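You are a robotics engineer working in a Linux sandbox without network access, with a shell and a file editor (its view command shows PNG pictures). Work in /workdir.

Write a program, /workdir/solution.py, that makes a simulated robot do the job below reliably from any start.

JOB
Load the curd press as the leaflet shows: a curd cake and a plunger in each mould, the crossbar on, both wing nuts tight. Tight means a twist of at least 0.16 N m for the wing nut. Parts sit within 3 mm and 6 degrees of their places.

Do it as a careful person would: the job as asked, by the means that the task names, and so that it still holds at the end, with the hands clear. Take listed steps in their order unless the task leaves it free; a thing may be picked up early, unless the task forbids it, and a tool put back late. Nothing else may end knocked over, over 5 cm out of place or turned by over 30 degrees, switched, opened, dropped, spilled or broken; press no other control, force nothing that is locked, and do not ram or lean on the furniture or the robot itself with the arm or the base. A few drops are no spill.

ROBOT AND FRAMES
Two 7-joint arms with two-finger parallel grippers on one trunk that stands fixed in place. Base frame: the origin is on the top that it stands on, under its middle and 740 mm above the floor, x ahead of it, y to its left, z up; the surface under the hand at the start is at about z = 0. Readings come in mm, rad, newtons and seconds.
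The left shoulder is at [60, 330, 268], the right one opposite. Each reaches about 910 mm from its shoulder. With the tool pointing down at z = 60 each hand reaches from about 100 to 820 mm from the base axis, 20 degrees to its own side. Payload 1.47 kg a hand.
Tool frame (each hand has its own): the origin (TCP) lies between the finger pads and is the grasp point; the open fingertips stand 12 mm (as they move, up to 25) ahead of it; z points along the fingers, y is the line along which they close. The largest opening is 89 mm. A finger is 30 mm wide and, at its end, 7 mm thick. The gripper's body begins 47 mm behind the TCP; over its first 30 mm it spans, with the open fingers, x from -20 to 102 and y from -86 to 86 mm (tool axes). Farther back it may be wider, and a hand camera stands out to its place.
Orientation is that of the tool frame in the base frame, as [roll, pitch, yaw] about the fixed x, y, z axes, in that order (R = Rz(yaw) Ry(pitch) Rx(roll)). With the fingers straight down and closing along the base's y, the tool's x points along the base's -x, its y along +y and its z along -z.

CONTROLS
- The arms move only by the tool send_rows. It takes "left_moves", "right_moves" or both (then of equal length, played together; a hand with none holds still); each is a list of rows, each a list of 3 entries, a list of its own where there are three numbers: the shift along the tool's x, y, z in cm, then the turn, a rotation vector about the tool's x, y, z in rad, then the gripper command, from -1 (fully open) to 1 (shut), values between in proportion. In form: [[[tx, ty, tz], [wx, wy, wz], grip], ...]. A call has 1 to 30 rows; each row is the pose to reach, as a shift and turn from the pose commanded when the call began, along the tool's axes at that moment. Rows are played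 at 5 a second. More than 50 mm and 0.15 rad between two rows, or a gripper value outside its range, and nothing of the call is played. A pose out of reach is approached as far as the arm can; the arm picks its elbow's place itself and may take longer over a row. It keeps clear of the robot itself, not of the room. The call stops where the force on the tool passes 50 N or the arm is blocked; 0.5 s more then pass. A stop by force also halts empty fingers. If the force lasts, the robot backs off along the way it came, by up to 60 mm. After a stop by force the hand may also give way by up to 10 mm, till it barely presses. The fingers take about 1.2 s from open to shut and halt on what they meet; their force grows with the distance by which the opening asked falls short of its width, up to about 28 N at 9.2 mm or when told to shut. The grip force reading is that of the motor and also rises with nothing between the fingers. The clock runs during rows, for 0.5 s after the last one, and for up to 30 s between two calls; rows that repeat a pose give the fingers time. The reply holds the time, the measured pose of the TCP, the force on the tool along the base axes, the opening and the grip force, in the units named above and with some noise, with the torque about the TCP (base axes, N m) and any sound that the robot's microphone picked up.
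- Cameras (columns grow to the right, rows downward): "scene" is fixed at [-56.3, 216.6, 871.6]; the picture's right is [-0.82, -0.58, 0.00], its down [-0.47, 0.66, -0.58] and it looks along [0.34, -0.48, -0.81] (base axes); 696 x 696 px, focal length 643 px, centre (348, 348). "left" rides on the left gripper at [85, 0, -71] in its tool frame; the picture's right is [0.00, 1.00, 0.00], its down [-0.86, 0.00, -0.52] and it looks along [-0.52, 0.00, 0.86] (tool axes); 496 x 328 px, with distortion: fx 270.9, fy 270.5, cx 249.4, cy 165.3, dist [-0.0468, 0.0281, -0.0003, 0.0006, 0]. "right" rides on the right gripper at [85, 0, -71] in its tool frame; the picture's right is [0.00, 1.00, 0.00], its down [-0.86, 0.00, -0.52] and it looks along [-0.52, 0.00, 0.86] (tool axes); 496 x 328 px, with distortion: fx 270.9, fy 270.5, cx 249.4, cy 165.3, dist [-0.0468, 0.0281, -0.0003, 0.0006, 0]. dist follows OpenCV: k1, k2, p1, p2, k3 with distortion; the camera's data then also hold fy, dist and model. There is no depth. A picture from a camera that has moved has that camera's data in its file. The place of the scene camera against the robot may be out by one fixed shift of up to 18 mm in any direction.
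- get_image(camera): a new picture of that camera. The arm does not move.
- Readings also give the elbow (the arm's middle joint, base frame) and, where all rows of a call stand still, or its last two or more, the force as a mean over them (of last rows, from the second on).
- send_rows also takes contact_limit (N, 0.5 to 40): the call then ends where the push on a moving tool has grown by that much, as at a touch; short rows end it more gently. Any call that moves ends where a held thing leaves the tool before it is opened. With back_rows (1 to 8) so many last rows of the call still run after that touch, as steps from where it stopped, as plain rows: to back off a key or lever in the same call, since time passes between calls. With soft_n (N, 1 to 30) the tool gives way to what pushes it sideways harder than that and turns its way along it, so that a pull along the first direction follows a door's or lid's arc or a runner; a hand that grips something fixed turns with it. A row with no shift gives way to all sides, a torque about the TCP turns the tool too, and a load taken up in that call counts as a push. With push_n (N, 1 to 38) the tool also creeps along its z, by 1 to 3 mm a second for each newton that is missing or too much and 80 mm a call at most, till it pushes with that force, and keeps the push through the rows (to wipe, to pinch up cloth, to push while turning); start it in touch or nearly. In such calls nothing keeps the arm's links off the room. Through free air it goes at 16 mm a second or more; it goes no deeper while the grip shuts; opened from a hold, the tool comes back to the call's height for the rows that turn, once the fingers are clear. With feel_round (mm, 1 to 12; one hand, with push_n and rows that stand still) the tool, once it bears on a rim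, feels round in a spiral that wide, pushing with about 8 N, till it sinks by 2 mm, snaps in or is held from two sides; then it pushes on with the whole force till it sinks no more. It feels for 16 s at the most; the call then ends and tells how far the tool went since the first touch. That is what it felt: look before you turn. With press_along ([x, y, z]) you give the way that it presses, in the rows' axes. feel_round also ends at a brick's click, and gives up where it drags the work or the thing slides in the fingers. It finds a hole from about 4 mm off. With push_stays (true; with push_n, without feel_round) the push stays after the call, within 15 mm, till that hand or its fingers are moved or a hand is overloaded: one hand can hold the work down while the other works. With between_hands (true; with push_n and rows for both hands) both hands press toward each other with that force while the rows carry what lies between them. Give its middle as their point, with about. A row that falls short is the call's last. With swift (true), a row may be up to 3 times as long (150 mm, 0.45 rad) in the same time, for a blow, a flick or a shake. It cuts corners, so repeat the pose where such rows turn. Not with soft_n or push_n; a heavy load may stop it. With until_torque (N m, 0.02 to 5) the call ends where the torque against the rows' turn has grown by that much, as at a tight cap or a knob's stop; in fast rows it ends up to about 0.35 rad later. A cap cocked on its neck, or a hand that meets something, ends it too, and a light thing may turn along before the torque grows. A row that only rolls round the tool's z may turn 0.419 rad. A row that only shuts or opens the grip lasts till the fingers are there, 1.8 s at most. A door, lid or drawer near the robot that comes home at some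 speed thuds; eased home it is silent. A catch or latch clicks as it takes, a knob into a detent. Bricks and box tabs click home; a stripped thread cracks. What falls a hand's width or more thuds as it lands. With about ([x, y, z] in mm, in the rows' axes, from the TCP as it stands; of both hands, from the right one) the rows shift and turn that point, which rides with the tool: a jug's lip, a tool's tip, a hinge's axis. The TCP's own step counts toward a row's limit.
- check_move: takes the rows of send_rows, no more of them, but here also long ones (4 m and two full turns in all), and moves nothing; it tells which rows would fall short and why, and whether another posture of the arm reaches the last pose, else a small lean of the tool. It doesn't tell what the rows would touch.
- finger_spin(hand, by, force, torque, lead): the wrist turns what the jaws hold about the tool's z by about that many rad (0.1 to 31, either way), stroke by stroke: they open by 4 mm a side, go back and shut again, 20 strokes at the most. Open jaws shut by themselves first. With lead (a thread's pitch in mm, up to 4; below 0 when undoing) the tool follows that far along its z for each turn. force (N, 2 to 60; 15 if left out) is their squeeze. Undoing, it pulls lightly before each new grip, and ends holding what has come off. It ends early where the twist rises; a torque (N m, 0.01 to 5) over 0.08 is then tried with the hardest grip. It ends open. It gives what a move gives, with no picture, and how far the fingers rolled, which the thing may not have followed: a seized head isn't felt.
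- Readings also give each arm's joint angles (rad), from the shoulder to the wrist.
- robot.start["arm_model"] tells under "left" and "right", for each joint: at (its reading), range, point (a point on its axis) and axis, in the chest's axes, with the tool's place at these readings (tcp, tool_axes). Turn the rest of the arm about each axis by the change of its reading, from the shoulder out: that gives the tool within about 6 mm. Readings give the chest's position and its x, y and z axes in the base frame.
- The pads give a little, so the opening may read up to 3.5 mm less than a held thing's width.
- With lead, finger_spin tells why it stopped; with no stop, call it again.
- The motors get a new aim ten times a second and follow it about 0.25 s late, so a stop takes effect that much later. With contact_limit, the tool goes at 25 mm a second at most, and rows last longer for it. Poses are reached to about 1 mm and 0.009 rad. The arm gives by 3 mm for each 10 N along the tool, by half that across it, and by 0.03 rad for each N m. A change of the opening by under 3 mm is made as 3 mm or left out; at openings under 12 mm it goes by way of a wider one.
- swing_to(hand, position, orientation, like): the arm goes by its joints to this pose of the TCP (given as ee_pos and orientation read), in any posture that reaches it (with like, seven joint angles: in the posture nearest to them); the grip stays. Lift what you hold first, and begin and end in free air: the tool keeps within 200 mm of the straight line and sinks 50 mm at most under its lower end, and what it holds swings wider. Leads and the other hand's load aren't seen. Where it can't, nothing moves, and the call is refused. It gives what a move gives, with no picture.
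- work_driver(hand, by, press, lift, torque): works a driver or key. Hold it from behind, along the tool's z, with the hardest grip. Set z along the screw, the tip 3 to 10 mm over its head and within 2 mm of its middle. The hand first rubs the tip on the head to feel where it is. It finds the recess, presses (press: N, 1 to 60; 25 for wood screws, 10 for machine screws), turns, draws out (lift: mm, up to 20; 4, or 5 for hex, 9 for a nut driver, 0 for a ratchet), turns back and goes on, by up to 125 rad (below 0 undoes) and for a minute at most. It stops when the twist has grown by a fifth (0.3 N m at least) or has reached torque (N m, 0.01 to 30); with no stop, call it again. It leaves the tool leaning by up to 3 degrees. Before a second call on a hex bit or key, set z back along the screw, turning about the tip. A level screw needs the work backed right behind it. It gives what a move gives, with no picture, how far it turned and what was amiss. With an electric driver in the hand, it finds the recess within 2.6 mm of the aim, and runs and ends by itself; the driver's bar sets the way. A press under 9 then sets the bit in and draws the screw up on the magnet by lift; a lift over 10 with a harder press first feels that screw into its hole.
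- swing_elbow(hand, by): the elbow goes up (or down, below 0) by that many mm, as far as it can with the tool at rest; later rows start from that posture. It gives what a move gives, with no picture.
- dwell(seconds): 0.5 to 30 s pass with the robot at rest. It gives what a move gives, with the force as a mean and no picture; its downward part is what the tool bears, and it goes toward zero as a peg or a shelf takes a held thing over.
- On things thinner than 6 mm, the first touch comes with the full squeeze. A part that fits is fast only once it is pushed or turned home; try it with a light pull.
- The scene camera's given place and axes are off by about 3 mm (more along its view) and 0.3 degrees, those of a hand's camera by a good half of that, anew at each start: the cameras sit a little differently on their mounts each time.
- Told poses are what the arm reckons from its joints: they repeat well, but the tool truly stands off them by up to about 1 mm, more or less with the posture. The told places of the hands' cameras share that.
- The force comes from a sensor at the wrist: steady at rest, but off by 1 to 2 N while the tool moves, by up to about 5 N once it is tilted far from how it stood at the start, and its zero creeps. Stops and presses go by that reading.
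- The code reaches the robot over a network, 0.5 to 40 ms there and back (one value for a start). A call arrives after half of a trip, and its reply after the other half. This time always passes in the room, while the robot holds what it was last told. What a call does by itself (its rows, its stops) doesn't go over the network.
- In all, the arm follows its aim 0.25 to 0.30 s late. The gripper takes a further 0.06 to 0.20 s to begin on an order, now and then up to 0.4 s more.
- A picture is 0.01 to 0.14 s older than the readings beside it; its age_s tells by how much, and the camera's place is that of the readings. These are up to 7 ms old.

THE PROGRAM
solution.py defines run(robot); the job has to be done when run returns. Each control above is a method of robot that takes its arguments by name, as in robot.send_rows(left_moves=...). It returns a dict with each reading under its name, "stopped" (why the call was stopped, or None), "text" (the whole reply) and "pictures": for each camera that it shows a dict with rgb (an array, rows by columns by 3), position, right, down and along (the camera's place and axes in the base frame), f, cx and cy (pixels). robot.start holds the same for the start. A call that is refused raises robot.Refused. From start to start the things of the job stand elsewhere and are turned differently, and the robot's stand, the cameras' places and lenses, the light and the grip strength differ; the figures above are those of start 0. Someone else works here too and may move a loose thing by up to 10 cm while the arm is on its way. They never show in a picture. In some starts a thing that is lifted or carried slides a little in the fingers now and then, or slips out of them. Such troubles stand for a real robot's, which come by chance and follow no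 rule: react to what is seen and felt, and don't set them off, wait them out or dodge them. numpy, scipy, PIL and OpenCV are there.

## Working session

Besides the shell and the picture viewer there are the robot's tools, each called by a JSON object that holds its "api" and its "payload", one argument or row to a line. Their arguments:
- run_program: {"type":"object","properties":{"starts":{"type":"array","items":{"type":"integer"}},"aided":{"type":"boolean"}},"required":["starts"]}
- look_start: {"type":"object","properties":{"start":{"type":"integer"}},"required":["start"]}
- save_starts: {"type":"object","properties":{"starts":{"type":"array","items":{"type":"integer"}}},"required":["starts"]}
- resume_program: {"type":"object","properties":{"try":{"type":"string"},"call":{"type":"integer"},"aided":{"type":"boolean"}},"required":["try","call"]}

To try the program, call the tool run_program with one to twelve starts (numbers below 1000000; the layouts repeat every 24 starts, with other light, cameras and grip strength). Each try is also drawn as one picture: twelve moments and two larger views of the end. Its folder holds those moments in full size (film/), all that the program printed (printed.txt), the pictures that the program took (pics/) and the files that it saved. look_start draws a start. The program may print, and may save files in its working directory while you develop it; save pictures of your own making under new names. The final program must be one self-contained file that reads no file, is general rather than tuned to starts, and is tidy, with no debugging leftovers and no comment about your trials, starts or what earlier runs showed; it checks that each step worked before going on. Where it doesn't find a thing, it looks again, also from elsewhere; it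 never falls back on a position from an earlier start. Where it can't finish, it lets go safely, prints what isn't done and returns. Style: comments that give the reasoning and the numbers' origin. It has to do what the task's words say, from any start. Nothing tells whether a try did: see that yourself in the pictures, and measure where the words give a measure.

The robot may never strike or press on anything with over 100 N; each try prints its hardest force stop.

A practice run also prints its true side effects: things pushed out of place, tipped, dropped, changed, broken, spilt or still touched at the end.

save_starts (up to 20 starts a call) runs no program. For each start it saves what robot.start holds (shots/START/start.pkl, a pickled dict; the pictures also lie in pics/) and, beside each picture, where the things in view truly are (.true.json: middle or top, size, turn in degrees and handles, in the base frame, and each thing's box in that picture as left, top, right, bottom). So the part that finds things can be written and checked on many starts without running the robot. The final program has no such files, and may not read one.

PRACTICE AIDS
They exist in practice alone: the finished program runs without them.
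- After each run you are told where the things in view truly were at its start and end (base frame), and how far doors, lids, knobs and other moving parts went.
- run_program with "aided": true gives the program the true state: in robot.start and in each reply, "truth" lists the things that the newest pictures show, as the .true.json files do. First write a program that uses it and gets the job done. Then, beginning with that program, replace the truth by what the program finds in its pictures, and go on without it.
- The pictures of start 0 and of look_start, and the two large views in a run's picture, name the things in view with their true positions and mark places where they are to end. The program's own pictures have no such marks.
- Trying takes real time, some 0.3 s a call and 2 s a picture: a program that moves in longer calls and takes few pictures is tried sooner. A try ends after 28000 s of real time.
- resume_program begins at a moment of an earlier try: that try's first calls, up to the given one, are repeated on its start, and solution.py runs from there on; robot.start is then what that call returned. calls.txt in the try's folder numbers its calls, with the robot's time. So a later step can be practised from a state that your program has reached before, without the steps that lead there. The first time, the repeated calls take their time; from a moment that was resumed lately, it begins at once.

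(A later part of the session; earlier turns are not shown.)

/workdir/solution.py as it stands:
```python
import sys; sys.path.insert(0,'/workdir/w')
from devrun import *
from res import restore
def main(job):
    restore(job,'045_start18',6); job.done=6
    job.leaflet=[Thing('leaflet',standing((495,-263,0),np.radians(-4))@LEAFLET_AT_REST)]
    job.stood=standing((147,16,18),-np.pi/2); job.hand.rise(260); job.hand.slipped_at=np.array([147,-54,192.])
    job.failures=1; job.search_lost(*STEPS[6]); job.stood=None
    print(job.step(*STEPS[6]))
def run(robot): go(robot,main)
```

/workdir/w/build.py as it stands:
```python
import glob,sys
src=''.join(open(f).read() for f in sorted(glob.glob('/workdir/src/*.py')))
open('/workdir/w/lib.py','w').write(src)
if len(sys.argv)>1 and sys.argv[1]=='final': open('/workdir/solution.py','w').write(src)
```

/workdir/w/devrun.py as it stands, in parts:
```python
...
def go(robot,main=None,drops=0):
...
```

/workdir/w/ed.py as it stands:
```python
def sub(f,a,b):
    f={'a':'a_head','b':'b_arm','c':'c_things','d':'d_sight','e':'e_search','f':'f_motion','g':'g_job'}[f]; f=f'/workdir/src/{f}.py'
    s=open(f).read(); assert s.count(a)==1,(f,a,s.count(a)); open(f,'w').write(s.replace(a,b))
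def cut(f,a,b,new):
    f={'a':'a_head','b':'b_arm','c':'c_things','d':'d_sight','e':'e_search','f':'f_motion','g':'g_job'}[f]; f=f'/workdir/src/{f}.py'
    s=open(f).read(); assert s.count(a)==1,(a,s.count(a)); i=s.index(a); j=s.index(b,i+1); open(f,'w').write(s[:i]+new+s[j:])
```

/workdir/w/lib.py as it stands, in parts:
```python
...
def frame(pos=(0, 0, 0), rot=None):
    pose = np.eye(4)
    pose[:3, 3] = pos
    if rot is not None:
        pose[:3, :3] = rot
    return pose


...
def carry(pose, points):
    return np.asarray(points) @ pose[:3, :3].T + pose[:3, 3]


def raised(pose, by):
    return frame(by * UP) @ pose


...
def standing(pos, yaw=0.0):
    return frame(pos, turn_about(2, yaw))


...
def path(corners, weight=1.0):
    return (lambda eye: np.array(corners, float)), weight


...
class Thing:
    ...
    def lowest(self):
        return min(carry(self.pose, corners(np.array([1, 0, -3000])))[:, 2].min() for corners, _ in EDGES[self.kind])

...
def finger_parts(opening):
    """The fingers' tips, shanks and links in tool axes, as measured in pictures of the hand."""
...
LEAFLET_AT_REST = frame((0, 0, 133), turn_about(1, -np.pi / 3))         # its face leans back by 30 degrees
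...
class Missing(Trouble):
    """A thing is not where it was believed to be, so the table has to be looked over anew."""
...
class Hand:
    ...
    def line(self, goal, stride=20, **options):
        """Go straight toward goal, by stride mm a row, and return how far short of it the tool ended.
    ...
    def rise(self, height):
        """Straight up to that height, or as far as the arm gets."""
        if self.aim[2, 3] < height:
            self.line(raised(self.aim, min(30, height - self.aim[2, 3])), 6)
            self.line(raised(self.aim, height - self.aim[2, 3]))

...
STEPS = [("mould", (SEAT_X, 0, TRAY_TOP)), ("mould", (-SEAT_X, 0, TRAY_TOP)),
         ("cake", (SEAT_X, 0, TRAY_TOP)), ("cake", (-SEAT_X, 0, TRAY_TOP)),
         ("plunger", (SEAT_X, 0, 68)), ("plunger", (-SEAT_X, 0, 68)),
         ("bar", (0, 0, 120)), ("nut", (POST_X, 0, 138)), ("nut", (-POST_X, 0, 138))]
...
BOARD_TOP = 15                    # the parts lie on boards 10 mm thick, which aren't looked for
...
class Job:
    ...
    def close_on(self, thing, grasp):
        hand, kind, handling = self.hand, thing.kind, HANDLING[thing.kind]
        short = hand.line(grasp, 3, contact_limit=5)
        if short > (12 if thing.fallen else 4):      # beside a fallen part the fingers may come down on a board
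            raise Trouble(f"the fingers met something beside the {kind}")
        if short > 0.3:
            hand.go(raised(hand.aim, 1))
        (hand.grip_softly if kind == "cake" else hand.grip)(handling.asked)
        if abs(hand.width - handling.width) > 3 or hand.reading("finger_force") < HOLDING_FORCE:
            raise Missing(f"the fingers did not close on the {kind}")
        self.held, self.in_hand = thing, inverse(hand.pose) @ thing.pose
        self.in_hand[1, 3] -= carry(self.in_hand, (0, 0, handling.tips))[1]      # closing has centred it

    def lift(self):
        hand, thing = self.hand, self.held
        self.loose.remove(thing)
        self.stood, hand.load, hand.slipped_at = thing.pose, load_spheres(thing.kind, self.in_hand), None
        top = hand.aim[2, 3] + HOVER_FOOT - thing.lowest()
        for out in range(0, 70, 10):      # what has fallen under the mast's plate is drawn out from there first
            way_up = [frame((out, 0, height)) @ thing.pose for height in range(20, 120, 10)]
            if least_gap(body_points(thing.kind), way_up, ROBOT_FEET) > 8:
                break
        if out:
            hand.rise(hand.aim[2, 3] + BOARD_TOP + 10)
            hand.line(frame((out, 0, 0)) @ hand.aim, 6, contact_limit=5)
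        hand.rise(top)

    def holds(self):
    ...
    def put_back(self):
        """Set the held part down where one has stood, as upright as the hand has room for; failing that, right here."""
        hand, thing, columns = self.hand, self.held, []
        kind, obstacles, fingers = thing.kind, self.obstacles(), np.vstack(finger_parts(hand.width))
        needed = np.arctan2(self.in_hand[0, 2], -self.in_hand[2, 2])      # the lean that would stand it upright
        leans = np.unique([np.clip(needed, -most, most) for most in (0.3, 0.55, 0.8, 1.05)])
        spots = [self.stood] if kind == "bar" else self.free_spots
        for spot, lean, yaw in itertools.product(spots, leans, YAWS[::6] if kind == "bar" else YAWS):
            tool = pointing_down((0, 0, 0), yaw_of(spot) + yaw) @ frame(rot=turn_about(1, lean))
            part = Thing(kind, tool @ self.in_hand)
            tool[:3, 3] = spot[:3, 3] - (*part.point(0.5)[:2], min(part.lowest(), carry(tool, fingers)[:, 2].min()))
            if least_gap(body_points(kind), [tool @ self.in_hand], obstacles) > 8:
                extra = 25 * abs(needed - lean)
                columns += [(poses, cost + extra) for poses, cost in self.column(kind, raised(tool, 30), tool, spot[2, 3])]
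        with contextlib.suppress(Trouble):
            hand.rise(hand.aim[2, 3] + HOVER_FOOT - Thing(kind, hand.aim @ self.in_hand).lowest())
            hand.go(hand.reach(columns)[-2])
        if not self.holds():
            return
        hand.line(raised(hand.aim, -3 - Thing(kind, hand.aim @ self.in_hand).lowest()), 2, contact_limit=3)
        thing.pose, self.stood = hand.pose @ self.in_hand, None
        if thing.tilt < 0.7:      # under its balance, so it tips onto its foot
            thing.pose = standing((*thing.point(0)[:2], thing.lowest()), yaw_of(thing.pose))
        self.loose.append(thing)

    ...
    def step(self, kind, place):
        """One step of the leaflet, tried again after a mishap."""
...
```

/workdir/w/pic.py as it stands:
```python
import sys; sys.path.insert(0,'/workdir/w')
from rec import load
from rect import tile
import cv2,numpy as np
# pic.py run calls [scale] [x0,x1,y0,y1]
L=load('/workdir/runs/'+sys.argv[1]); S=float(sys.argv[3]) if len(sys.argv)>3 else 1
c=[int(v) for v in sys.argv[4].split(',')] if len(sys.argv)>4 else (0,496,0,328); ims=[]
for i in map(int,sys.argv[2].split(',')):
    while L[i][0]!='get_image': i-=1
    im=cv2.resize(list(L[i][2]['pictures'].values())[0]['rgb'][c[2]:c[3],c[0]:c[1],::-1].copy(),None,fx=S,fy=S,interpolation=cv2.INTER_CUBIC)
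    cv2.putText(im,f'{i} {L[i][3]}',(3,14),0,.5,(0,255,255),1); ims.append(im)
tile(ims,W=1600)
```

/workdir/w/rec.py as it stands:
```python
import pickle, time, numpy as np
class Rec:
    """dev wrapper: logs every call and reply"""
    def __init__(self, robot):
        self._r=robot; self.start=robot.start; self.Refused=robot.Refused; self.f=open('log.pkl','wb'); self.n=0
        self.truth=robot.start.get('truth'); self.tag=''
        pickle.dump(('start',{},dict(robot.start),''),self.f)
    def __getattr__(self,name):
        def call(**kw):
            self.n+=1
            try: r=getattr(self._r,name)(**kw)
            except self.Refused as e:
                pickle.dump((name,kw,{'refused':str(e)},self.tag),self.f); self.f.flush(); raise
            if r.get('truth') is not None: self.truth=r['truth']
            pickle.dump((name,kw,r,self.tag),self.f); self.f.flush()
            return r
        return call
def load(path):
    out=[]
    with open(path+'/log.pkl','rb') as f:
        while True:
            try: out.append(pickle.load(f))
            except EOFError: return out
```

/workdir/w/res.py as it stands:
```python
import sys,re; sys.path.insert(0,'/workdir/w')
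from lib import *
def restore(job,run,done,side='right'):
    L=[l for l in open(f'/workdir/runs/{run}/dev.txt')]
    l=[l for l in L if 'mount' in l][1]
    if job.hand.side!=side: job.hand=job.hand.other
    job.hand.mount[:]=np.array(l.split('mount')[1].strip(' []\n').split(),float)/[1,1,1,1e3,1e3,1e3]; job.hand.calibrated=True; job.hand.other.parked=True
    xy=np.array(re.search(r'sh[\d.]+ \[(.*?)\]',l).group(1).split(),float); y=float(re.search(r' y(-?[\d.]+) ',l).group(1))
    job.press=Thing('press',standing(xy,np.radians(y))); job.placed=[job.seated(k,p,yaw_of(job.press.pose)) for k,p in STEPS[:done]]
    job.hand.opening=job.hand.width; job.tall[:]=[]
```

View /workdir/runs/047_start18/film.png

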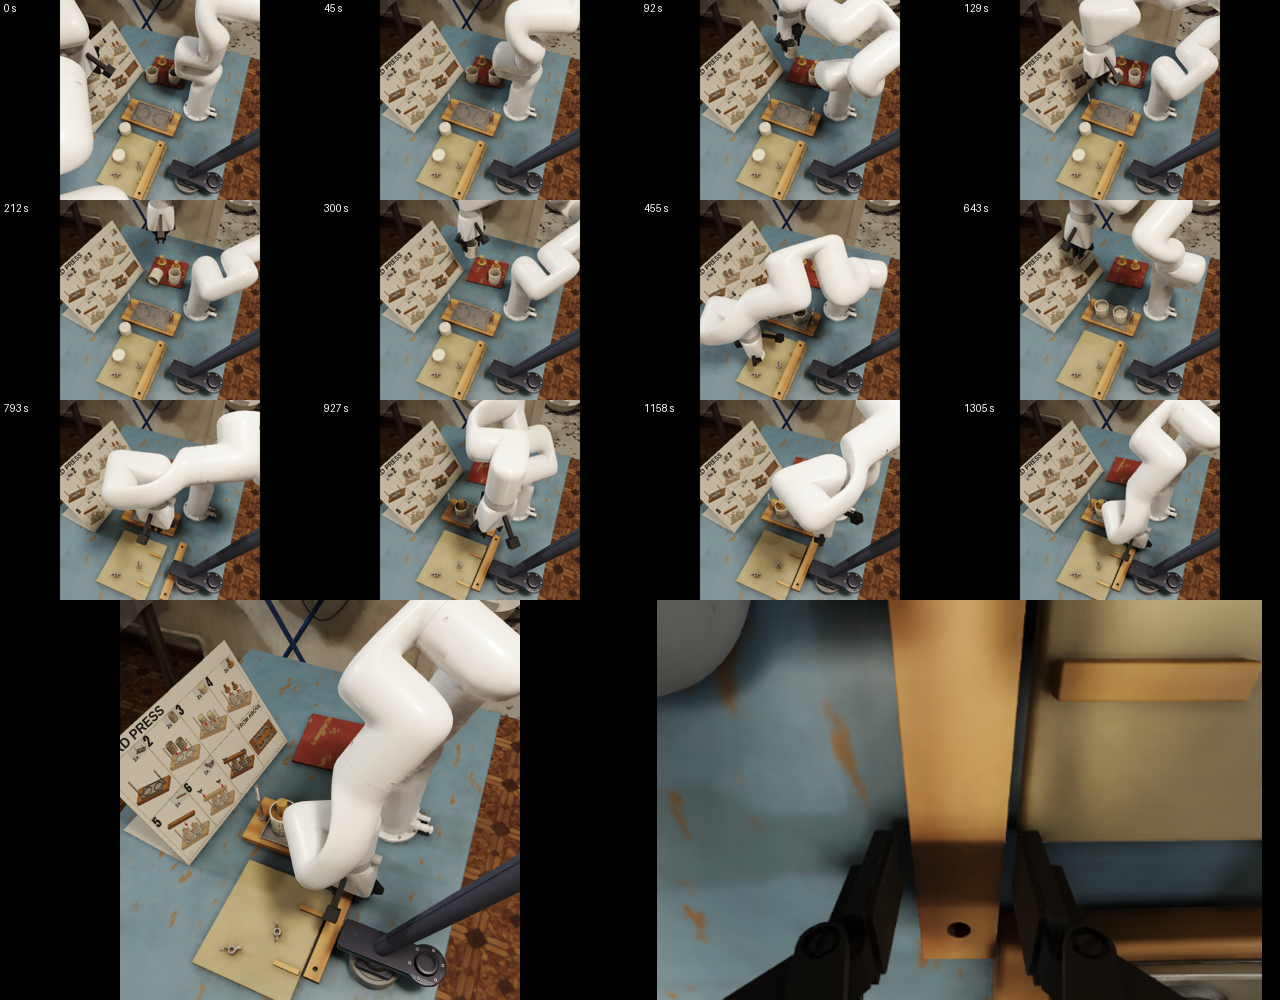

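```bash
cd /workdir; cat w/raw.py; python3 - <<'E'
import sys; sys.path.insert(0,'w')
from rec import load
log=load('runs/047_start18')
for n,(c,kw,r,tag) in enumerate(log):
    if 58<=n<=68 and 'right_ee_pos' in r: print(n,c,r['right_ee_pos'],r['right_contact_force'],r['right_moment'],r['right_gripper_width'],r['right_finger_force'],(r['stopped'] or '')[:200])
E
python3 w/pic.py 047_start18 57,67 1.3
```

```text
import sys; sys.path.insert(0,'/workdir/w')
from rec import load
import numpy as np
run,a,b=sys.argv[1],int(sys.argv[2]),int(sys.argv[3]); side=sys.argv[4] if len(sys.argv)>4 else 'right'
for i,(n,kw,r,tag) in enumerate(load('/workdir/runs/'+run)):
    if a<=i<=b:
        if 'refused' in r: print(i,n,'REFUSED',r['refused'][:150]); continue
        if n in('get_image',): print(i,n,[(t['name'].split()[-1],t['centre'],t['yaw'],t['tilt']) for t in (r.get('truth') or []) if t['name'].split()[-1] in (sys.argv[5].split(',') if len(sys.argv)>5 else ('base','nut'))]); continue
        o=r.get(side+'_orientation'); rows=kw.get(side+'_moves')
        print(i,n[:5],len(rows) if rows else '',r.get(side+'_ee_pos'),o and round(np.degrees(o[2]),1),'w',r.get(side+'_gripper_width'),'F',r.get(side+'_contact_force'),'M',r.get(side+'_moment'),(r.get('stopped') or '')[:70])
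58 send_rows [61.6, -109.3, 63.3] [0.6, -1.3, -0.7] [0.21, 0.08, 0.0] 44.9 0.1 
59 send_rows [62.3, -108.9, 26.7] [0.5, -1.0, -0.5] [0.17, 0.07, 0.0] 44.9 0.0 
60 send_rows [62.3, -109.1, 26.6] [0.4, -1.0, -0.4] [0.11, 0.04, -0.01] 31.9 24.8 
61 send_rows [62.6, -109.9, 49.6] [1.7, -0.9, -9.9] [0.08, -0.07, 0.04] 31.9 25.3 
62 send_rows [62.6, -109.9, 49.6] [2.0, -2.3, -10.4] [0.05, -0.11, 0.07] 31.9 24.5 
63 send_rows [64.2, -108.3, 51.7] [2.8, 0.1, -2.1] [0.05, -0.06, -0.3] 31.9 24.5 stopped in row 2 (right hand): the force on the tool changed by as much as was asked; the commanded pose now lies on the row's line, as far along as the tool got
64 send_rows [63.5, -109.1, 81.5] [2.9, -1.7, -2.2] [-0.04, -0.17, -0.34] 31.9 24.8 
65 send_rows [62.7, -109.7, 211.3] [0.2, -1.0, -1.7] [0.08, 0.02, -0.01] 31.9 24.8 
66 dwell [62.9, -109.7, 210.8] [0.1, -1.2, -1.5] [0.11, 0.0, 0.0] 31.9 25.3 
68 send_rows [62.7, -109.1, 241.5] [0.5, -1.2, -1.6] [0.13, 0.06, -0.01] 31.9 25.0 
```

View /workdir/w/a.png

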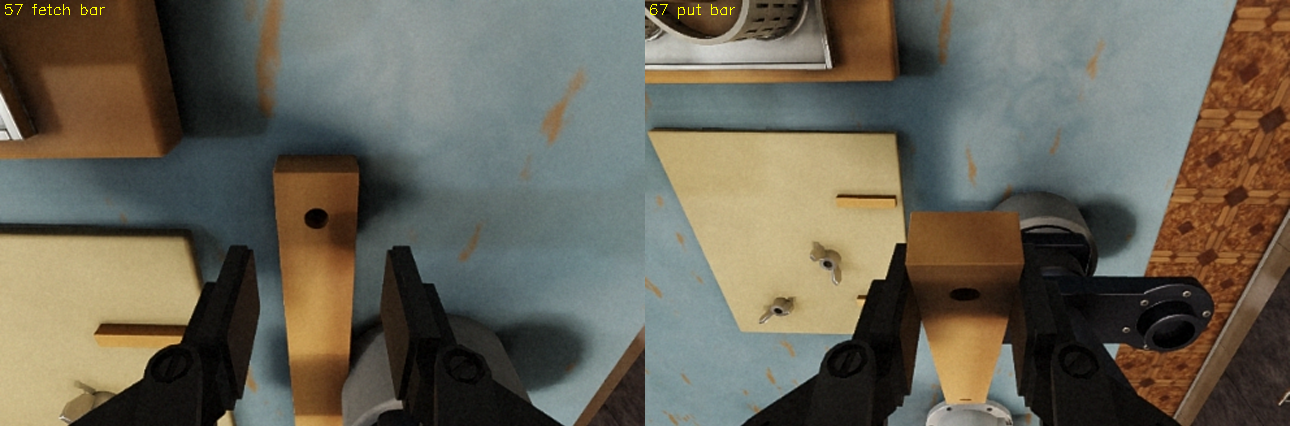

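```bash
cd /workdir; cat > /tmp/e.py <<'E'
from ed import *
sub('g','''        if out:
            hand.rise(hand.aim[2, 3] + BOARD_TOP + 10)
            hand.line(frame((out, 0, 0)) @ hand.aim, 6, contact_limit=5)
''','''        if out:
            hand.line(frame((out, 0, BOARD_TOP)) @ hand.aim, 4, contact_limit=15)
''')
sub('g','''        if short > (12 if thing.fallen else 4):      # beside a fallen part the fingers may come down on a board
''','''        # Beside a part that has fallen the fingers may come down on a board, which still leaves enough to hold.
        on_board = carry(hand.pose, np.vstack(finger_parts(hand.width)))[:, 2].min() < BOARD_TOP - 3
        if short > (12 if thing.fallen or on_board else 4):
''')
sub('g','''        hand.line(raised(hand.aim, -3 - Thing(kind, hand.aim @ self.in_hand).lowest()), 2, contact_limit=3)
''','''        beyond = 60 if kind == "bar" else 3      # how low the end of a bar hangs that has pivoted is known poorly
        hand.line(raised(hand.aim, -beyond - Thing(kind, hand.aim @ self.in_hand).lowest()), 2, contact_limit=3)
''')
E
cd w; PYTHONPATH=. python3 /tmp/e.py; cd ..; python3 w/build.py
```

```text
(no output)
```

{"api": "resume_program", "payload": {
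  "try": "045_start18",
  "call": 542,
  "aided": true
}}

```text
start 18: the program ran to its end; ended at 916 s after 83 calls; force stops 0; side effects: none; picture: runs/048_start18/film.png
truly, at the start (base frame, mm): curd press base middle [240.0, -206.0, 75.0], turned 1.0 degrees; slotted curd mould middle [218.0, -454.0, 41.0], turned 5.0 degrees; curd cake middle [316.0, -101.0, 31.0], turned 85.0 degrees; wooden plunger middle [237.0, -535.0, 36.0], turned -70.0 degrees; slotted curd mould middle [327.0, -422.0, 41.0], turned 18.0 degrees; curd cake middle [283.0, 17.0, 31.0], turned 179.0 degrees; wooden plunger middle [320.0, -543.0, 36.0], turned 5.0 degrees; press crossbar middle [148.0, 15.0, 27.0], turned -91.0 degrees; wing nut middle [264.0, 84.0, 21.0], turned -156.0 degrees; wing nut middle [198.0, 20.0, 21.0], turned -63.0 degrees; curd press leaflet middle [514.0, -265.0, 133.0], turned -97.0 degrees; cream dairy board middle [224.0, 14.0, 9.0], turned 179.0 degrees; red painted board middle [269.0, -500.0, 5.0], turned 5.0 degrees
truly, at the end (base frame, mm): curd press base middle [240.0, -206.0, 75.0], turned 1.0 degrees; slotted curd mould middle [197.0, -207.0, 57.0], turned 68.0 degrees; curd cake middle [283.0, -208.0, 47.0], turned 55.0 degrees; wooden plunger middle [284.0, -206.0, 94.0], turned -32.0 degrees; slotted curd mould middle [283.0, -206.0, 57.0], turned 124.0 degrees; curd cake middle [196.0, -207.0, 47.0], turned 146.0 degrees; wooden plunger middle [196.0, -207.0, 94.0], turned 66.0 degrees; press crossbar middle [239.0, -206.0, 129.0], turned 1.0 degrees; wing nut middle [264.0, 84.0, 21.0], turned -156.0 degrees; wing nut middle [198.0, 20.0, 21.0], turned -63.0 degrees; curd press leaflet middle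 [514.0, -265.0, 133.0], turned -97.0 degrees; noodle machine crank middle [324.0, 544.0, 187.0], turned to 0.0 degrees (shut 0.0, open 360.0); cream dairy board middle [225.0, 14.0, 9.0], turned 179.0 degrees; garlic press lever middle [145.0, 968.0, 331.0], turned to 0.0 degrees (shut 0.0, open 93.0); noodle tray middle [310.0, 600.0, 113.0], turned 0.0 degrees; red painted board middle [269.0, -500.0, 5.0], turned 5.0 degrees
truly, parts that move: noodle machine crank turns from 0 (shut) to 360 (open) degrees: 0 at the start, 0 to 0 on the way, 0 at the end; garlic press lever turns from 0 (shut) to 93 (open) degrees: 0 at the start, 0 to 0 on the way, 0 at the end
True
clock 915.7 real 144
```

```bash
cd /workdir; grep -c "" runs/048_start18/dev.txt; grep -E "line|held" runs/048_start18/dev.txt | cut -c1-200; cat > w/margins.py <<'E'
import sys,glob; sys.path.insert(0,'/workdir/w')
from rec import load
import numpy as np, os
for d in sorted(sum([glob.glob(f'/workdir/runs/{r}_start*') for r in sys.argv[1:]],[])):
    try: log=load(d)
    except Exception as e: continue
    hist={}
    for n,(c,kw,r,tag) in enumerate(log):
        T=r.get('truth') or []
        P=[t for t in T if t['name'].endswith('base')]
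        if c!='get_image' or not P or not tag.startswith(('put nut','tighten','put bar')): continue
        p=np.array(P[0]['centre'][:2]); y=np.radians(P[0]['yaw']); u=np.array([np.cos(y),np.sin(y)])
        for t in T:
            k=t['name'].split()[-1]
            if k in('cake','mould','plunger') and t['centre'][2]>40:
                for s in (1,-1):
                    o=np.array(t['centre'][:2])-p-s*43*u
                    if np.hypot(*o)<10: hist.setdefault((k,s),[]).append(o)
    print(os.path.basename(d),' '.join(f"{k[0]}{np.hypot(*np.mean(hist[k,s][-30:],0)):.1f}" for k in('mould','cake','plunger') for s in(1,-1) if (k,s) in hist))
E
python3 w/margins.py 042 045
```

```text
23
[59 884s r99] line {'contact_limit': 5} short 0.0 [  61.8 -108.9   26.9] goal [  61.8 -108.8   26.7] F [ 0.3 -1.2 -0.4] 
[61 888s r105] line {'contact_limit': 15} short 0.0 [ 101.3 -108.4   42. ] goal [ 101.8 -108.8   41.7] F [ 0.3 -0.9 -1.4] 
[65 893s r112] held bar n1 sh0.83 [100.3 -18.9 184.8] d[-0.2 0.4 0.5] t0.2 y-89.8 | err[-1.6 2.1 0.8] t0 y-90.0 w31.9 inhand[-90.4  0.2 26.2]
[71 901s r125] held bar n1 sh0.81 [239.5 -202.7 184.3] d[0.5 2. -0.9] t0.5 y0.3 | err[-0.6 2.3 -0.7] t0 y1.0 w31.9 inhand[-89.9 -1.8 27.1]
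[74 903s r129] held bar n1 sh0.78 [238.2 -204.1 159.3] d[-0.2 -0. -0. ] t0.3 y0.5 | err[-0.8 1.9 -0.7] t0 y1.0 w31.9 inhand[-90.1 -1.8 27.1]
[76 909s r138] line {'contact_limit': 3} short 3.0 [ 328.2 -204.9  145.7] goal [ 328.3 -204.9  142.8] F [ 0.3 -0.8  0.3] stopped in row 19 (right hand): the force on the tool changed by as mu
042_start1 m0.4 m1.0 c1.0 c1.7 p0.7 p2.2
042_start10 m1.2 m1.5 c2.0 c1.8 p1.6 p1.9
042_start11 m1.1 m1.3 c1.3 c1.8 p1.3 p2.0
042_start12 m0.6 m1.1 c1.5 c0.4 p1.1 p1.9
042_start21 m0.1 m0.9 c1.3 c1.3 p1.1 p1.0
042_start22 m0.3 m0.8 c0.3 c1.0 p1.3 p0.8
042_start23 m0.6 m1.1 c0.2 c0.2 p0.4 p1.4
042_start3 m0.3 m1.1 c1.0 c2.1 p0.3 p1.2
042_start6 m0.8 m1.0 c1.0 c1.6 p1.9 p1.6
042_start7 m0.4 m1.1 c0.7 c1.7 p1.2 p1.9
042_start8 m0.9 m0.1 c2.0 c1.2 p2.1 p1.1
042_start9 m1.4 m1.0 c2.0 c1.9 p2.2 p1.0
045_start13 m0.8 m0.4 c1.4 c0.4 p1.2 p1.3
045_start16 m1.1 m0.3 c1.6 c1.6 p1.1 p1.6
045_start18 m0.8 m0.2 c2.8 c1.0 p1.3 p1.0
045_start19 m0.1 m0.8 c1.1 c2.0 p0.5 p1.7
045_start39 m1.0 m1.0 c1.1 c2.0 p1.1 p1.8
045_start40 m0.8 m0.3 c1.1 c2.3 p0.8 p1.5
```

```bash
cd /workdir; cat > w/hist.py <<'E'
import sys,glob; sys.path.insert(0,'/workdir/w')
from rec import load
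import numpy as np, os
for run in sys.argv[1:]:
  log=load('/workdir/runs/'+run); last={}; print(run)
  for n,(c,kw,r,tag) in enumerate(log):
    T=r.get('truth') or []
    P=[t for t in T if t['name'].endswith('base')]
    if c!='get_image' or not P: continue
    p=np.array(P[0]['centre'][:2]); y=np.radians(P[0]['yaw']); u=np.array([np.cos(y),np.sin(y)]); out=[]
    for t in T:
        k=t['name'].split()[-1]
        if k in('cake','mould') and 40<t['centre'][2]<60:
            for s in (1,-1):
                o=np.array(t['centre'][:2])-p-s*43*u
                if np.hypot(*o)<10 and last.get((k,s))!=t['centre'][:2]: last[k,s]=t['centre'][:2]; out.append(f"{k}{s} {o.round(1).tolist()}")
    if out: print(' ',n,tag,out)
E
python3 w/hist.py 045_start18 045_start40 042_start3
```

```text
045_start18
  205 put mould ['mould1 [-1.0, -1.8]']
  237 put mould ['mould-1 [1.0, -0.2]']
  274 put cake ['cake1 [0.0, -3.8]', 'mould1 [0.0, -1.8]']
  288 centre_cake ['mould1 [0.0, -0.8]']
  294 centre_cake ['cake1 [0.0, -2.8]']
  335 put cake ['mould-1 [-1.0, -0.2]', 'cake-1 [-3.0, -1.2]']
  349 centre_cake ['mould-1 [-2.0, 0.8]', 'cake-1 [-3.0, -0.2]']
  355 centre_cake ['mould-1 [-0.0, -0.2]', 'cake-1 [-1.0, -0.2]']
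045_start40
  77 put mould ['mould1 [0.1, 0.7]']
  112 put mould ['mould-1 [-0.1, 0.3]']
  149 put cake ['cake1 [2.1, -2.3]', 'mould1 [0.1, -1.3]']
  163 centre_cake ['cake1 [2.1, -1.3]', 'mould1 [1.1, -0.3]']
  169 centre_cake ['cake1 [1.1, -0.3]', 'mould1 [0.1, 0.7]']
  212 put cake ['mould-1 [-1.1, 1.3]', 'cake-1 [-2.1, 4.3]']
  226 centre_cake ['cake-1 [-2.1, 3.3]']
  232 centre_cake ['mould-1 [-0.1, 0.3]', 'cake-1 [-1.1, 2.3]']
  637 put nut ['cake-1 [-1.1, 1.3]']
  773 tighten ['cake-1 [-0.1, 2.3]']
042_start3
  72 put mould ['mould1 [0.0, -0.8]']
  104 put mould ['mould-1 [-1.0, -0.2]']
  141 put cake ['cake1 [0.0, -3.8]']
  155 centre_cake ['cake1 [0.0, -2.8]']
  161 centre_cake ['cake1 [0.0, -0.8]']
  200 put cake ['mould-1 [-0.0, 0.8]', 'cake-1 [-1.0, 1.8]']
  220 centre_cake ['mould-1 [-1.0, -0.2]']
  355 put nut ['mould1 [0.0, 0.2]', 'cake1 [1.0, -0.8]', 'mould-1 [-1.0, 0.8]']
  668 tighten ['cake1 [1.0, -0.8]', 'cake-1 [-1.0, 1.8]']
```

```bash
cd /workdir; grep -n -E "DROPPED|will drop|TROUBLE|clear_hand|mount" runs/043_start13/dev.txt | cut -c1-170 | head -24; grep survey runs/043_start13/dev.txt | head -1 | cut -c1-200
```

```text
3:[50 79s r116] calibrate press n4 sh0.71 [229.3 -208.7  0. ] d[-1.6 -1.3 0. ] t0.0 y-7.5 | err[0.3 0.3 0. ] t0 y173.0 mount [0.8 -0. -1.8 3.1 0.3 0.3]
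4:[50 79s r116] calibrate press n4 sh0.72 [229.3 -208.7  0. ] d[0. 0. 0.] t0.0 y-7.5 | err[0.3 0.3 0. ] t0 y173.0 mount [0.9 0.1 -1.9 3.3 0.2 0.4]
8:[65 103s r134] will drop [np.int64(8), np.int64(6)]
145:[314 478s r1156] DROPPED bar share 0.0 [148.2 -47.2 210.9]
147:[316 479s r1158] put TROUBLE the bar slipped out
148:[319 483s r1161] clear_hand ok None
159:[409 688s r1436] fetch TROUBLE the fingers did not close on the bar
160:[412 694s r1441] clear_hand ok None
165:[464 818s r1598] plan TROUBLE no bar is in reach
166:[464 818s r1598] fetch TROUBLE no bar is in reach
167:[465 820s r1599] clear_hand ok None
170:[483 856s r1646] plan TROUBLE no bar is in reach
171:[483 856s r1646] fetch TROUBLE no bar is in reach
172:[484 858s r1648] clear_hand ok None
175:[501 890s r1688] plan TROUBLE no bar is in reach
176:[501 890s r1688] fetch TROUBLE no bar is in reach
177:[502 891s r1689] clear_hand ok None
180:[519 921s r1725] plan TROUBLE no bar is in reach
181:[519 921s r1725] fetch TROUBLE no bar is in reach
182:[520 922s r1726] clear_hand ok None
185:[537 954s r1763] plan TROUBLE no bar is in reach
186:[537 954s r1763] fetch TROUBLE no bar is in reach
187:[538 956s r1764] clear_hand ok None
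190:[555 986s r1801] plan TROUBLE no bar is in reach
[31 37s r76] survey [('press', [231.0, -207.0, 0.0], 0), ('leaflet', [507.0, -283.0, 136.0], 60), ('bar', [142.0, 24.0, 18.0], 6), ('mould', [216.0, -455.0, 9.0], 0), ('mould', [309.0, -445.0, 8.0], 1
```

```bash
cd /workdir; cat > solution.py <<'E'
import sys; sys.path.insert(0,'/workdir/w')
from devrun import *
from res import restore
def main(job):
    restore(job,'043_start13',6); job.done=6
    job.leaflet=[Thing('leaflet',standing((507,-283,0),np.radians(7))@LEAFLET_AT_REST)]
    job.stood=standing((142,24,18),-np.pi/2); job.hand.slipped_at=None
    f=Job.fetch
    def fetch(self,*a):
        Job.fetch=f; raise Missing('again')
    Job.fetch=fetch; job.stood=None
    def fetch(self,*a):
        Job.fetch=f; self.stood=standing((142,24,18),-np.pi/2); raise Missing('lost')
    Job.fetch=fetch
    print(job.step(*STEPS[6]))
def run(robot): go(robot,main)
E
```

```text
(no output)
```

{"api": "resume_program", "payload": {
  "try": "043_start13",
  "call": 319,
  "aided": true
}}

```text
start 13: the program ran to its end; ended at 1667 s after 753 calls; force stops 0; side effects: none; picture: runs/049_start13/film.png
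truly, at the start (base frame, mm): curd press base middle [229.0, -209.0, 75.0], turned 173.0 degrees; slotted curd mould middle [214.0, -457.0, 41.0], turned 7.0 degrees; curd cake middle [373.0, 61.0, 21.0], turned -75.0 degrees; wooden plunger middle [226.0, -555.0, 36.0], turned 7.0 degrees; slotted curd mould middle [308.0, -446.0, 41.0], turned 7.0 degrees; curd cake middle [275.0, 38.0, 31.0], turned -175.0 degrees; wooden plunger middle [319.0, -543.0, 36.0], turned 7.0 degrees; press crossbar middle [142.0, 22.0, 27.0], turned -85.0 degrees; wing nut middle [200.0, 74.0, 21.0], turned 83.0 degrees; wing nut middle [205.0, -4.0, 21.0], turned -85.0 degrees; curd press leaflet middle [525.0, -281.0, 133.0], turned -83.0 degrees; cream dairy board middle [218.0, 29.0, 9.0], turned -175.0 degrees; red painted board middle [267.0, -501.0, 5.0], turned 7.0 degrees
truly, at the end (base frame, mm): curd press base middle [229.0, -209.0, 75.0], turned 173.0 degrees; slotted curd mould middle [187.0, -204.0, 57.0], turned 88.0 degrees; curd cake middle [186.0, -203.0, 47.0], turned -62.0 degrees; slotted curd mould middle [273.0, -215.0, 57.0], turned 77.0 degrees; wooden plunger middle [273.0, -215.0, 94.0], turned 60.0 degrees; press crossbar middle [102.0, -7.0, 17.0], turned -78.0 degrees; wing nut middle [200.0, 75.0, 21.0], turned 84.0 degrees; wing nut middle [206.0, -4.0, 21.0], turned -84.0 degrees; cream dairy board middle [219.0, 29.0, 9.0], turned -174.0 degrees
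truly, parts that move: noodle machine crank turns from 0 (shut) to 360 (open) degrees: 0 at the start, 0 to 0 on the way, 0 at the end
bar: lost
bar: the bar stands so that this grip has no room
bar: no bar is in reach
bar: no bar is in reach
bar: no bar is in reach
bar: the fingers did not close on the bar
bar: the fingers did not close on the bar
bar: no bar is in reach
bar: no bar is in reach
bar: no bar is in reach
False
clock 1667.0 real 1265
```

```bash
cd /workdir; cut -c1-230 runs/049_start13/dev.txt | head -50
```

```text
[1 484s r1] clear_hand ok None
[18 504s r18] search_lost bar n4 sh0.16 [229.1 -207.2 124.2] d[-0.2 1.5 4.2] t1.2 y-7.7 | err[154.2 -192.4 117.2] t90 y-75.0
[49 540s r48] find_press press n12 sh0.71 [229. -208.7  0. ] d[-0.3 0.  0. ] t0.0 y-7.6 | err[0. 0.3 0. ] t0 y173.0
[49 540s r68] survey [('press', [229.0, -209.0, 0.0], 0), ('leaflet', [507.0, -283.0, 133.0], 60), ('bar', [84.0, -12.0, 15.0], 90), ('nut', [205.0, -4.0, 10.0], 1), ('nut', [200.0, 75.0, 10.0], 0), ('mould', [272.0, -214.0, 26.0]
[49 540s r68] search_lost ok None
[60 572s r91] closely bar n3 sh0.83 [83.9 -12.8 15.8] d[8.8 1.9 9.7] t90.1 y-75.2 | err[0.2 -0.1 -0.2] t90 y-75.0
[60 572s r91] see_closely ok True
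[66 586s r101] line {'contact_limit': 5} short 0.0 [ 94.2 -87.3  48. ] goal [ 94.3 -87.5  47.8] F [ 0.1 -0.3  0.1] 
[67 588s r104] line {'contact_limit': 8} short 0.0 [128.5 -78.5  48.5] goal [128.5 -78.5  47.8] F [-1.6 -0.1  1.2] 
[70 594s r108] clear_hand ok None
[86 612s r124] closely bar n4 sh0.36 [88.4 -11.2 11.2] d[-10.9 -2.5 11.4] t6.5 y-70.6 | err[5.4 2.1 4.1] t90 y-70.0
[86 612s r124] see_closely ok True
[86 612s r124] stand_up ok None
[86 612s r125] plan ('bar', (0, 0, 120)) right [ 88.4 -11.2  11.2] hold [70.   0.  26.2] yaw -71 [-0.1 -0.5  1.1  2.3 -2.6 -1.2 -1.2]
[91 618s r130] standing bar n1 sh0.41 [87.7 -7.2 5.1] d[0. -0. -0.] t6.1 y-70.7 | err[4.5 5.3 -1.9] t90 y-70.0
[94 622s r133] standing bar n1 sh0.50 [80.6 -5.8 -21. ] d[-0.1 0. -0. ] t0.0 y-70.6 | err[-3.4  7.2 -28. ] t90 y-70.0
[94 622s r133] fetch TROUBLE the bar stands so that this grip has no room
[97 626s r137] clear_hand ok None
[115 649s r156] closely bar n4 sh0.50 [94.9 -9.7 -24.2] d[14.3 -3.9 -3.2] t91.4 y-70.5 | err[ 2.5  0.2 -40.4] t90 y-70.0
[115 649s r156] see_closely ok True
[120 658s r164] line {'contact_limit': 5} short 25.5 [110.5 -78.5  33.8] goal [109.9 -78.7   8.3] F [0.3 0.1 1. ] stopped in row 6 (right hand): the force on the tool changed by as muc
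[123 663s r170] clear_hand ok None
[142 686s r188] closely bar n4 sh0.46 [93.  -5.7 -24.3] d[6.6 7.1 9.1] t90.9 y-70.4 | err[ 0.6  4.3 -40.5] t90 y-70.0
[142 686s r188] see_closely ok True
[147 695s r197] line {'contact_limit': 5} short 25.1 [108.4 -73.9  33.5] goal [108.  -74.6   8.3] F [-0.5  0.   1.9] stopped in row 6 (right hand): the force on the tool changed by as muc
[150 700s r201] clear_hand ok None
[168 722s r220] closely bar n4 sh0.46 [94.6 -9.2 -24.4] d[10. -0.5 9.1] t91.2 y-70.4 | err[ 2.1  0.8 -40.6] t90 y-70.0
[168 722s r220] see_closely ok True
[173 732s r229] line {'contact_limit': 5} short 25.3 [110.3 -77.9  33.5] goal [109.6 -78.2   8.1] F [-0.5 -0.5  1.8] stopped in row 6 (right hand): the force on the tool changed by as muc
[176 737s r234] clear_hand ok None
[176 737s r234] stand_up ok None
[176 737s r234] plan TROUBLE no bar is in reach
[176 737s r234] fetch TROUBLE no bar is in reach
[177 738s r234] clear_hand ok None
[210 778s r269] find_press press n8 sh0.65 [229. -208.6  0. ] d[-0.3 0.1 0. ] t0.0 y-7.6 | err[-0.  0.4 0. ] t0 y173.0
[210 778s r284] survey [('press', [229.0, -209.0, 0.0], 0), ('leaflet', [507.0, -283.0, 133.0], 60), ('bar', [93.0, -9.0, 15.0], 90), ('nut', [205.0, -4.0, 10.0], 1), ('nut', [200.0, 75.0, 10.0], 1), ('mould', [272.0, -214.0, 26.0
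[227 814s r311] closely bar n4 sh0.61 [93. -9.7 16.1] d[8.7 2.7 9.6] t90.3 y-70.5 | err[0.5 0.3 0. ] t90 y-70.0
[227 814s r311] see_closely ok True
[234 828s r323] line {'contact_limit': 5} short 0.0 [109.7 -84.   48. ] goal [109.4 -83.2  48. ] F [0.8 0.2 0.2] 
[235 831s r326] line {'contact_limit': 8} short 12.9 [130.6 -76.4  49. ] goal [142.6 -71.5  48. ] F [ 0.4 -0.3  0.3] stopped in row 10 (right hand): the force on the tool changed by as mu
[238 836s r331] clear_hand ok None
[253 854s r347] closely bar n4 sh0.46 [118.6 -7.  19.4] d[10.6 -2.7 19.8] t87.3 y-76.8 | err[9.9 -1.1 1.9] t124 y-76.0
[253 854s r347] see_closely ok True
[260 869s r360] line {'contact_limit': 5} short 0.0 [126.7 -81.9  51.5] goal [126.9 -82.   51.9] F [1.1 0.4 0.3] 
[261 871s r363] line {'contact_limit': 8} short 22.3 [139.6 -79.2  53.8] goal [161.2 -74.   51.9] F [-0.3 -0.5  4.6] stopped in row 7 (right hand): the force on the tool changed by as muc
[264 877s r367] clear_hand ok None
[279 893s r381] closely bar n4 sh0.23 [140.5 -0.8  9.4] d[6.2 2.5 7.8] t96.6 y-78.3 | err[31.7 5.4 -8.7] t145 y-77.0
[279 893s r381] see_closely ok False
[279 893s r381] stand_up ok None
[279 893s r381] plan TROUBLE no bar is in reach
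```

```bash
cd /workdir; python3 w/raw.py 049_start13 64 71 right crossbar; grep get_image runs/049_start13/calls.txt | head -40 | tr '\n' ' ' | cut -c1-50; python3 - <<'E'
import sys; sys.path.insert(0,'w')
from rec import load
log=load('runs/049_start13'); print([n for n,(c,kw,r,tag) in enumerate(log) if c=='get_image' and 49<n<90])
E
```

```text
64 swing  [97.5, -98.1, 210.8] 105.1 w 44.7 F [0.1, -0.1, 0.0] M [0.02, 0.01, 0.04] 
65 send_ 7 [97.3, -98.0, 82.3] 104.5 w 44.7 F [0.0, -0.1, 0.2] M [0.01, -0.01, 0.04] 
66 send_ 13 [94.2, -87.3, 48.0] 104.6 w 44.7 F [0.1, -0.3, 0.1] M [0.05, 0.0, 0.04] 
67 send_ 12 [128.5, -78.5, 48.5] 104.5 w 45.3 F [-1.6, -0.1, 1.2] M [-0.01, 0.07, 0.02] 
68 send_ 1 [128.6, -78.5, 48.4] 104.9 w 59.1 F [0.0, -0.1, 0.1] M [0.01, 0.02, 0.05] 
69 send_ 6 [129.3, -78.3, 77.7] 105.0 w 59.1 F [0.3, 0.0, -0.2] M [0.01, 0.05, 0.05] 
70 send_ 8 [128.9, -78.7, 230.6] 104.9 w 59.1 F [0.2, -0.1, -0.1] M [0.03, 0.03, 0.04] 
71 swing  [123.1, -29.1, 276.3] 104.8 w 59.1 F [0.4, -0.1, 0.1] M [0.03, 0.05, 0.04] 
11 12.9 s get_image 14 15.2 s get_image 17 18.5 s 
[53, 57, 60, 74, 78, 82, 86]
```

```bash
cd /workdir; python3 w/pic.py 049_start13 53,57,74,78,82,86 1.0
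```

```text
(no output)
```

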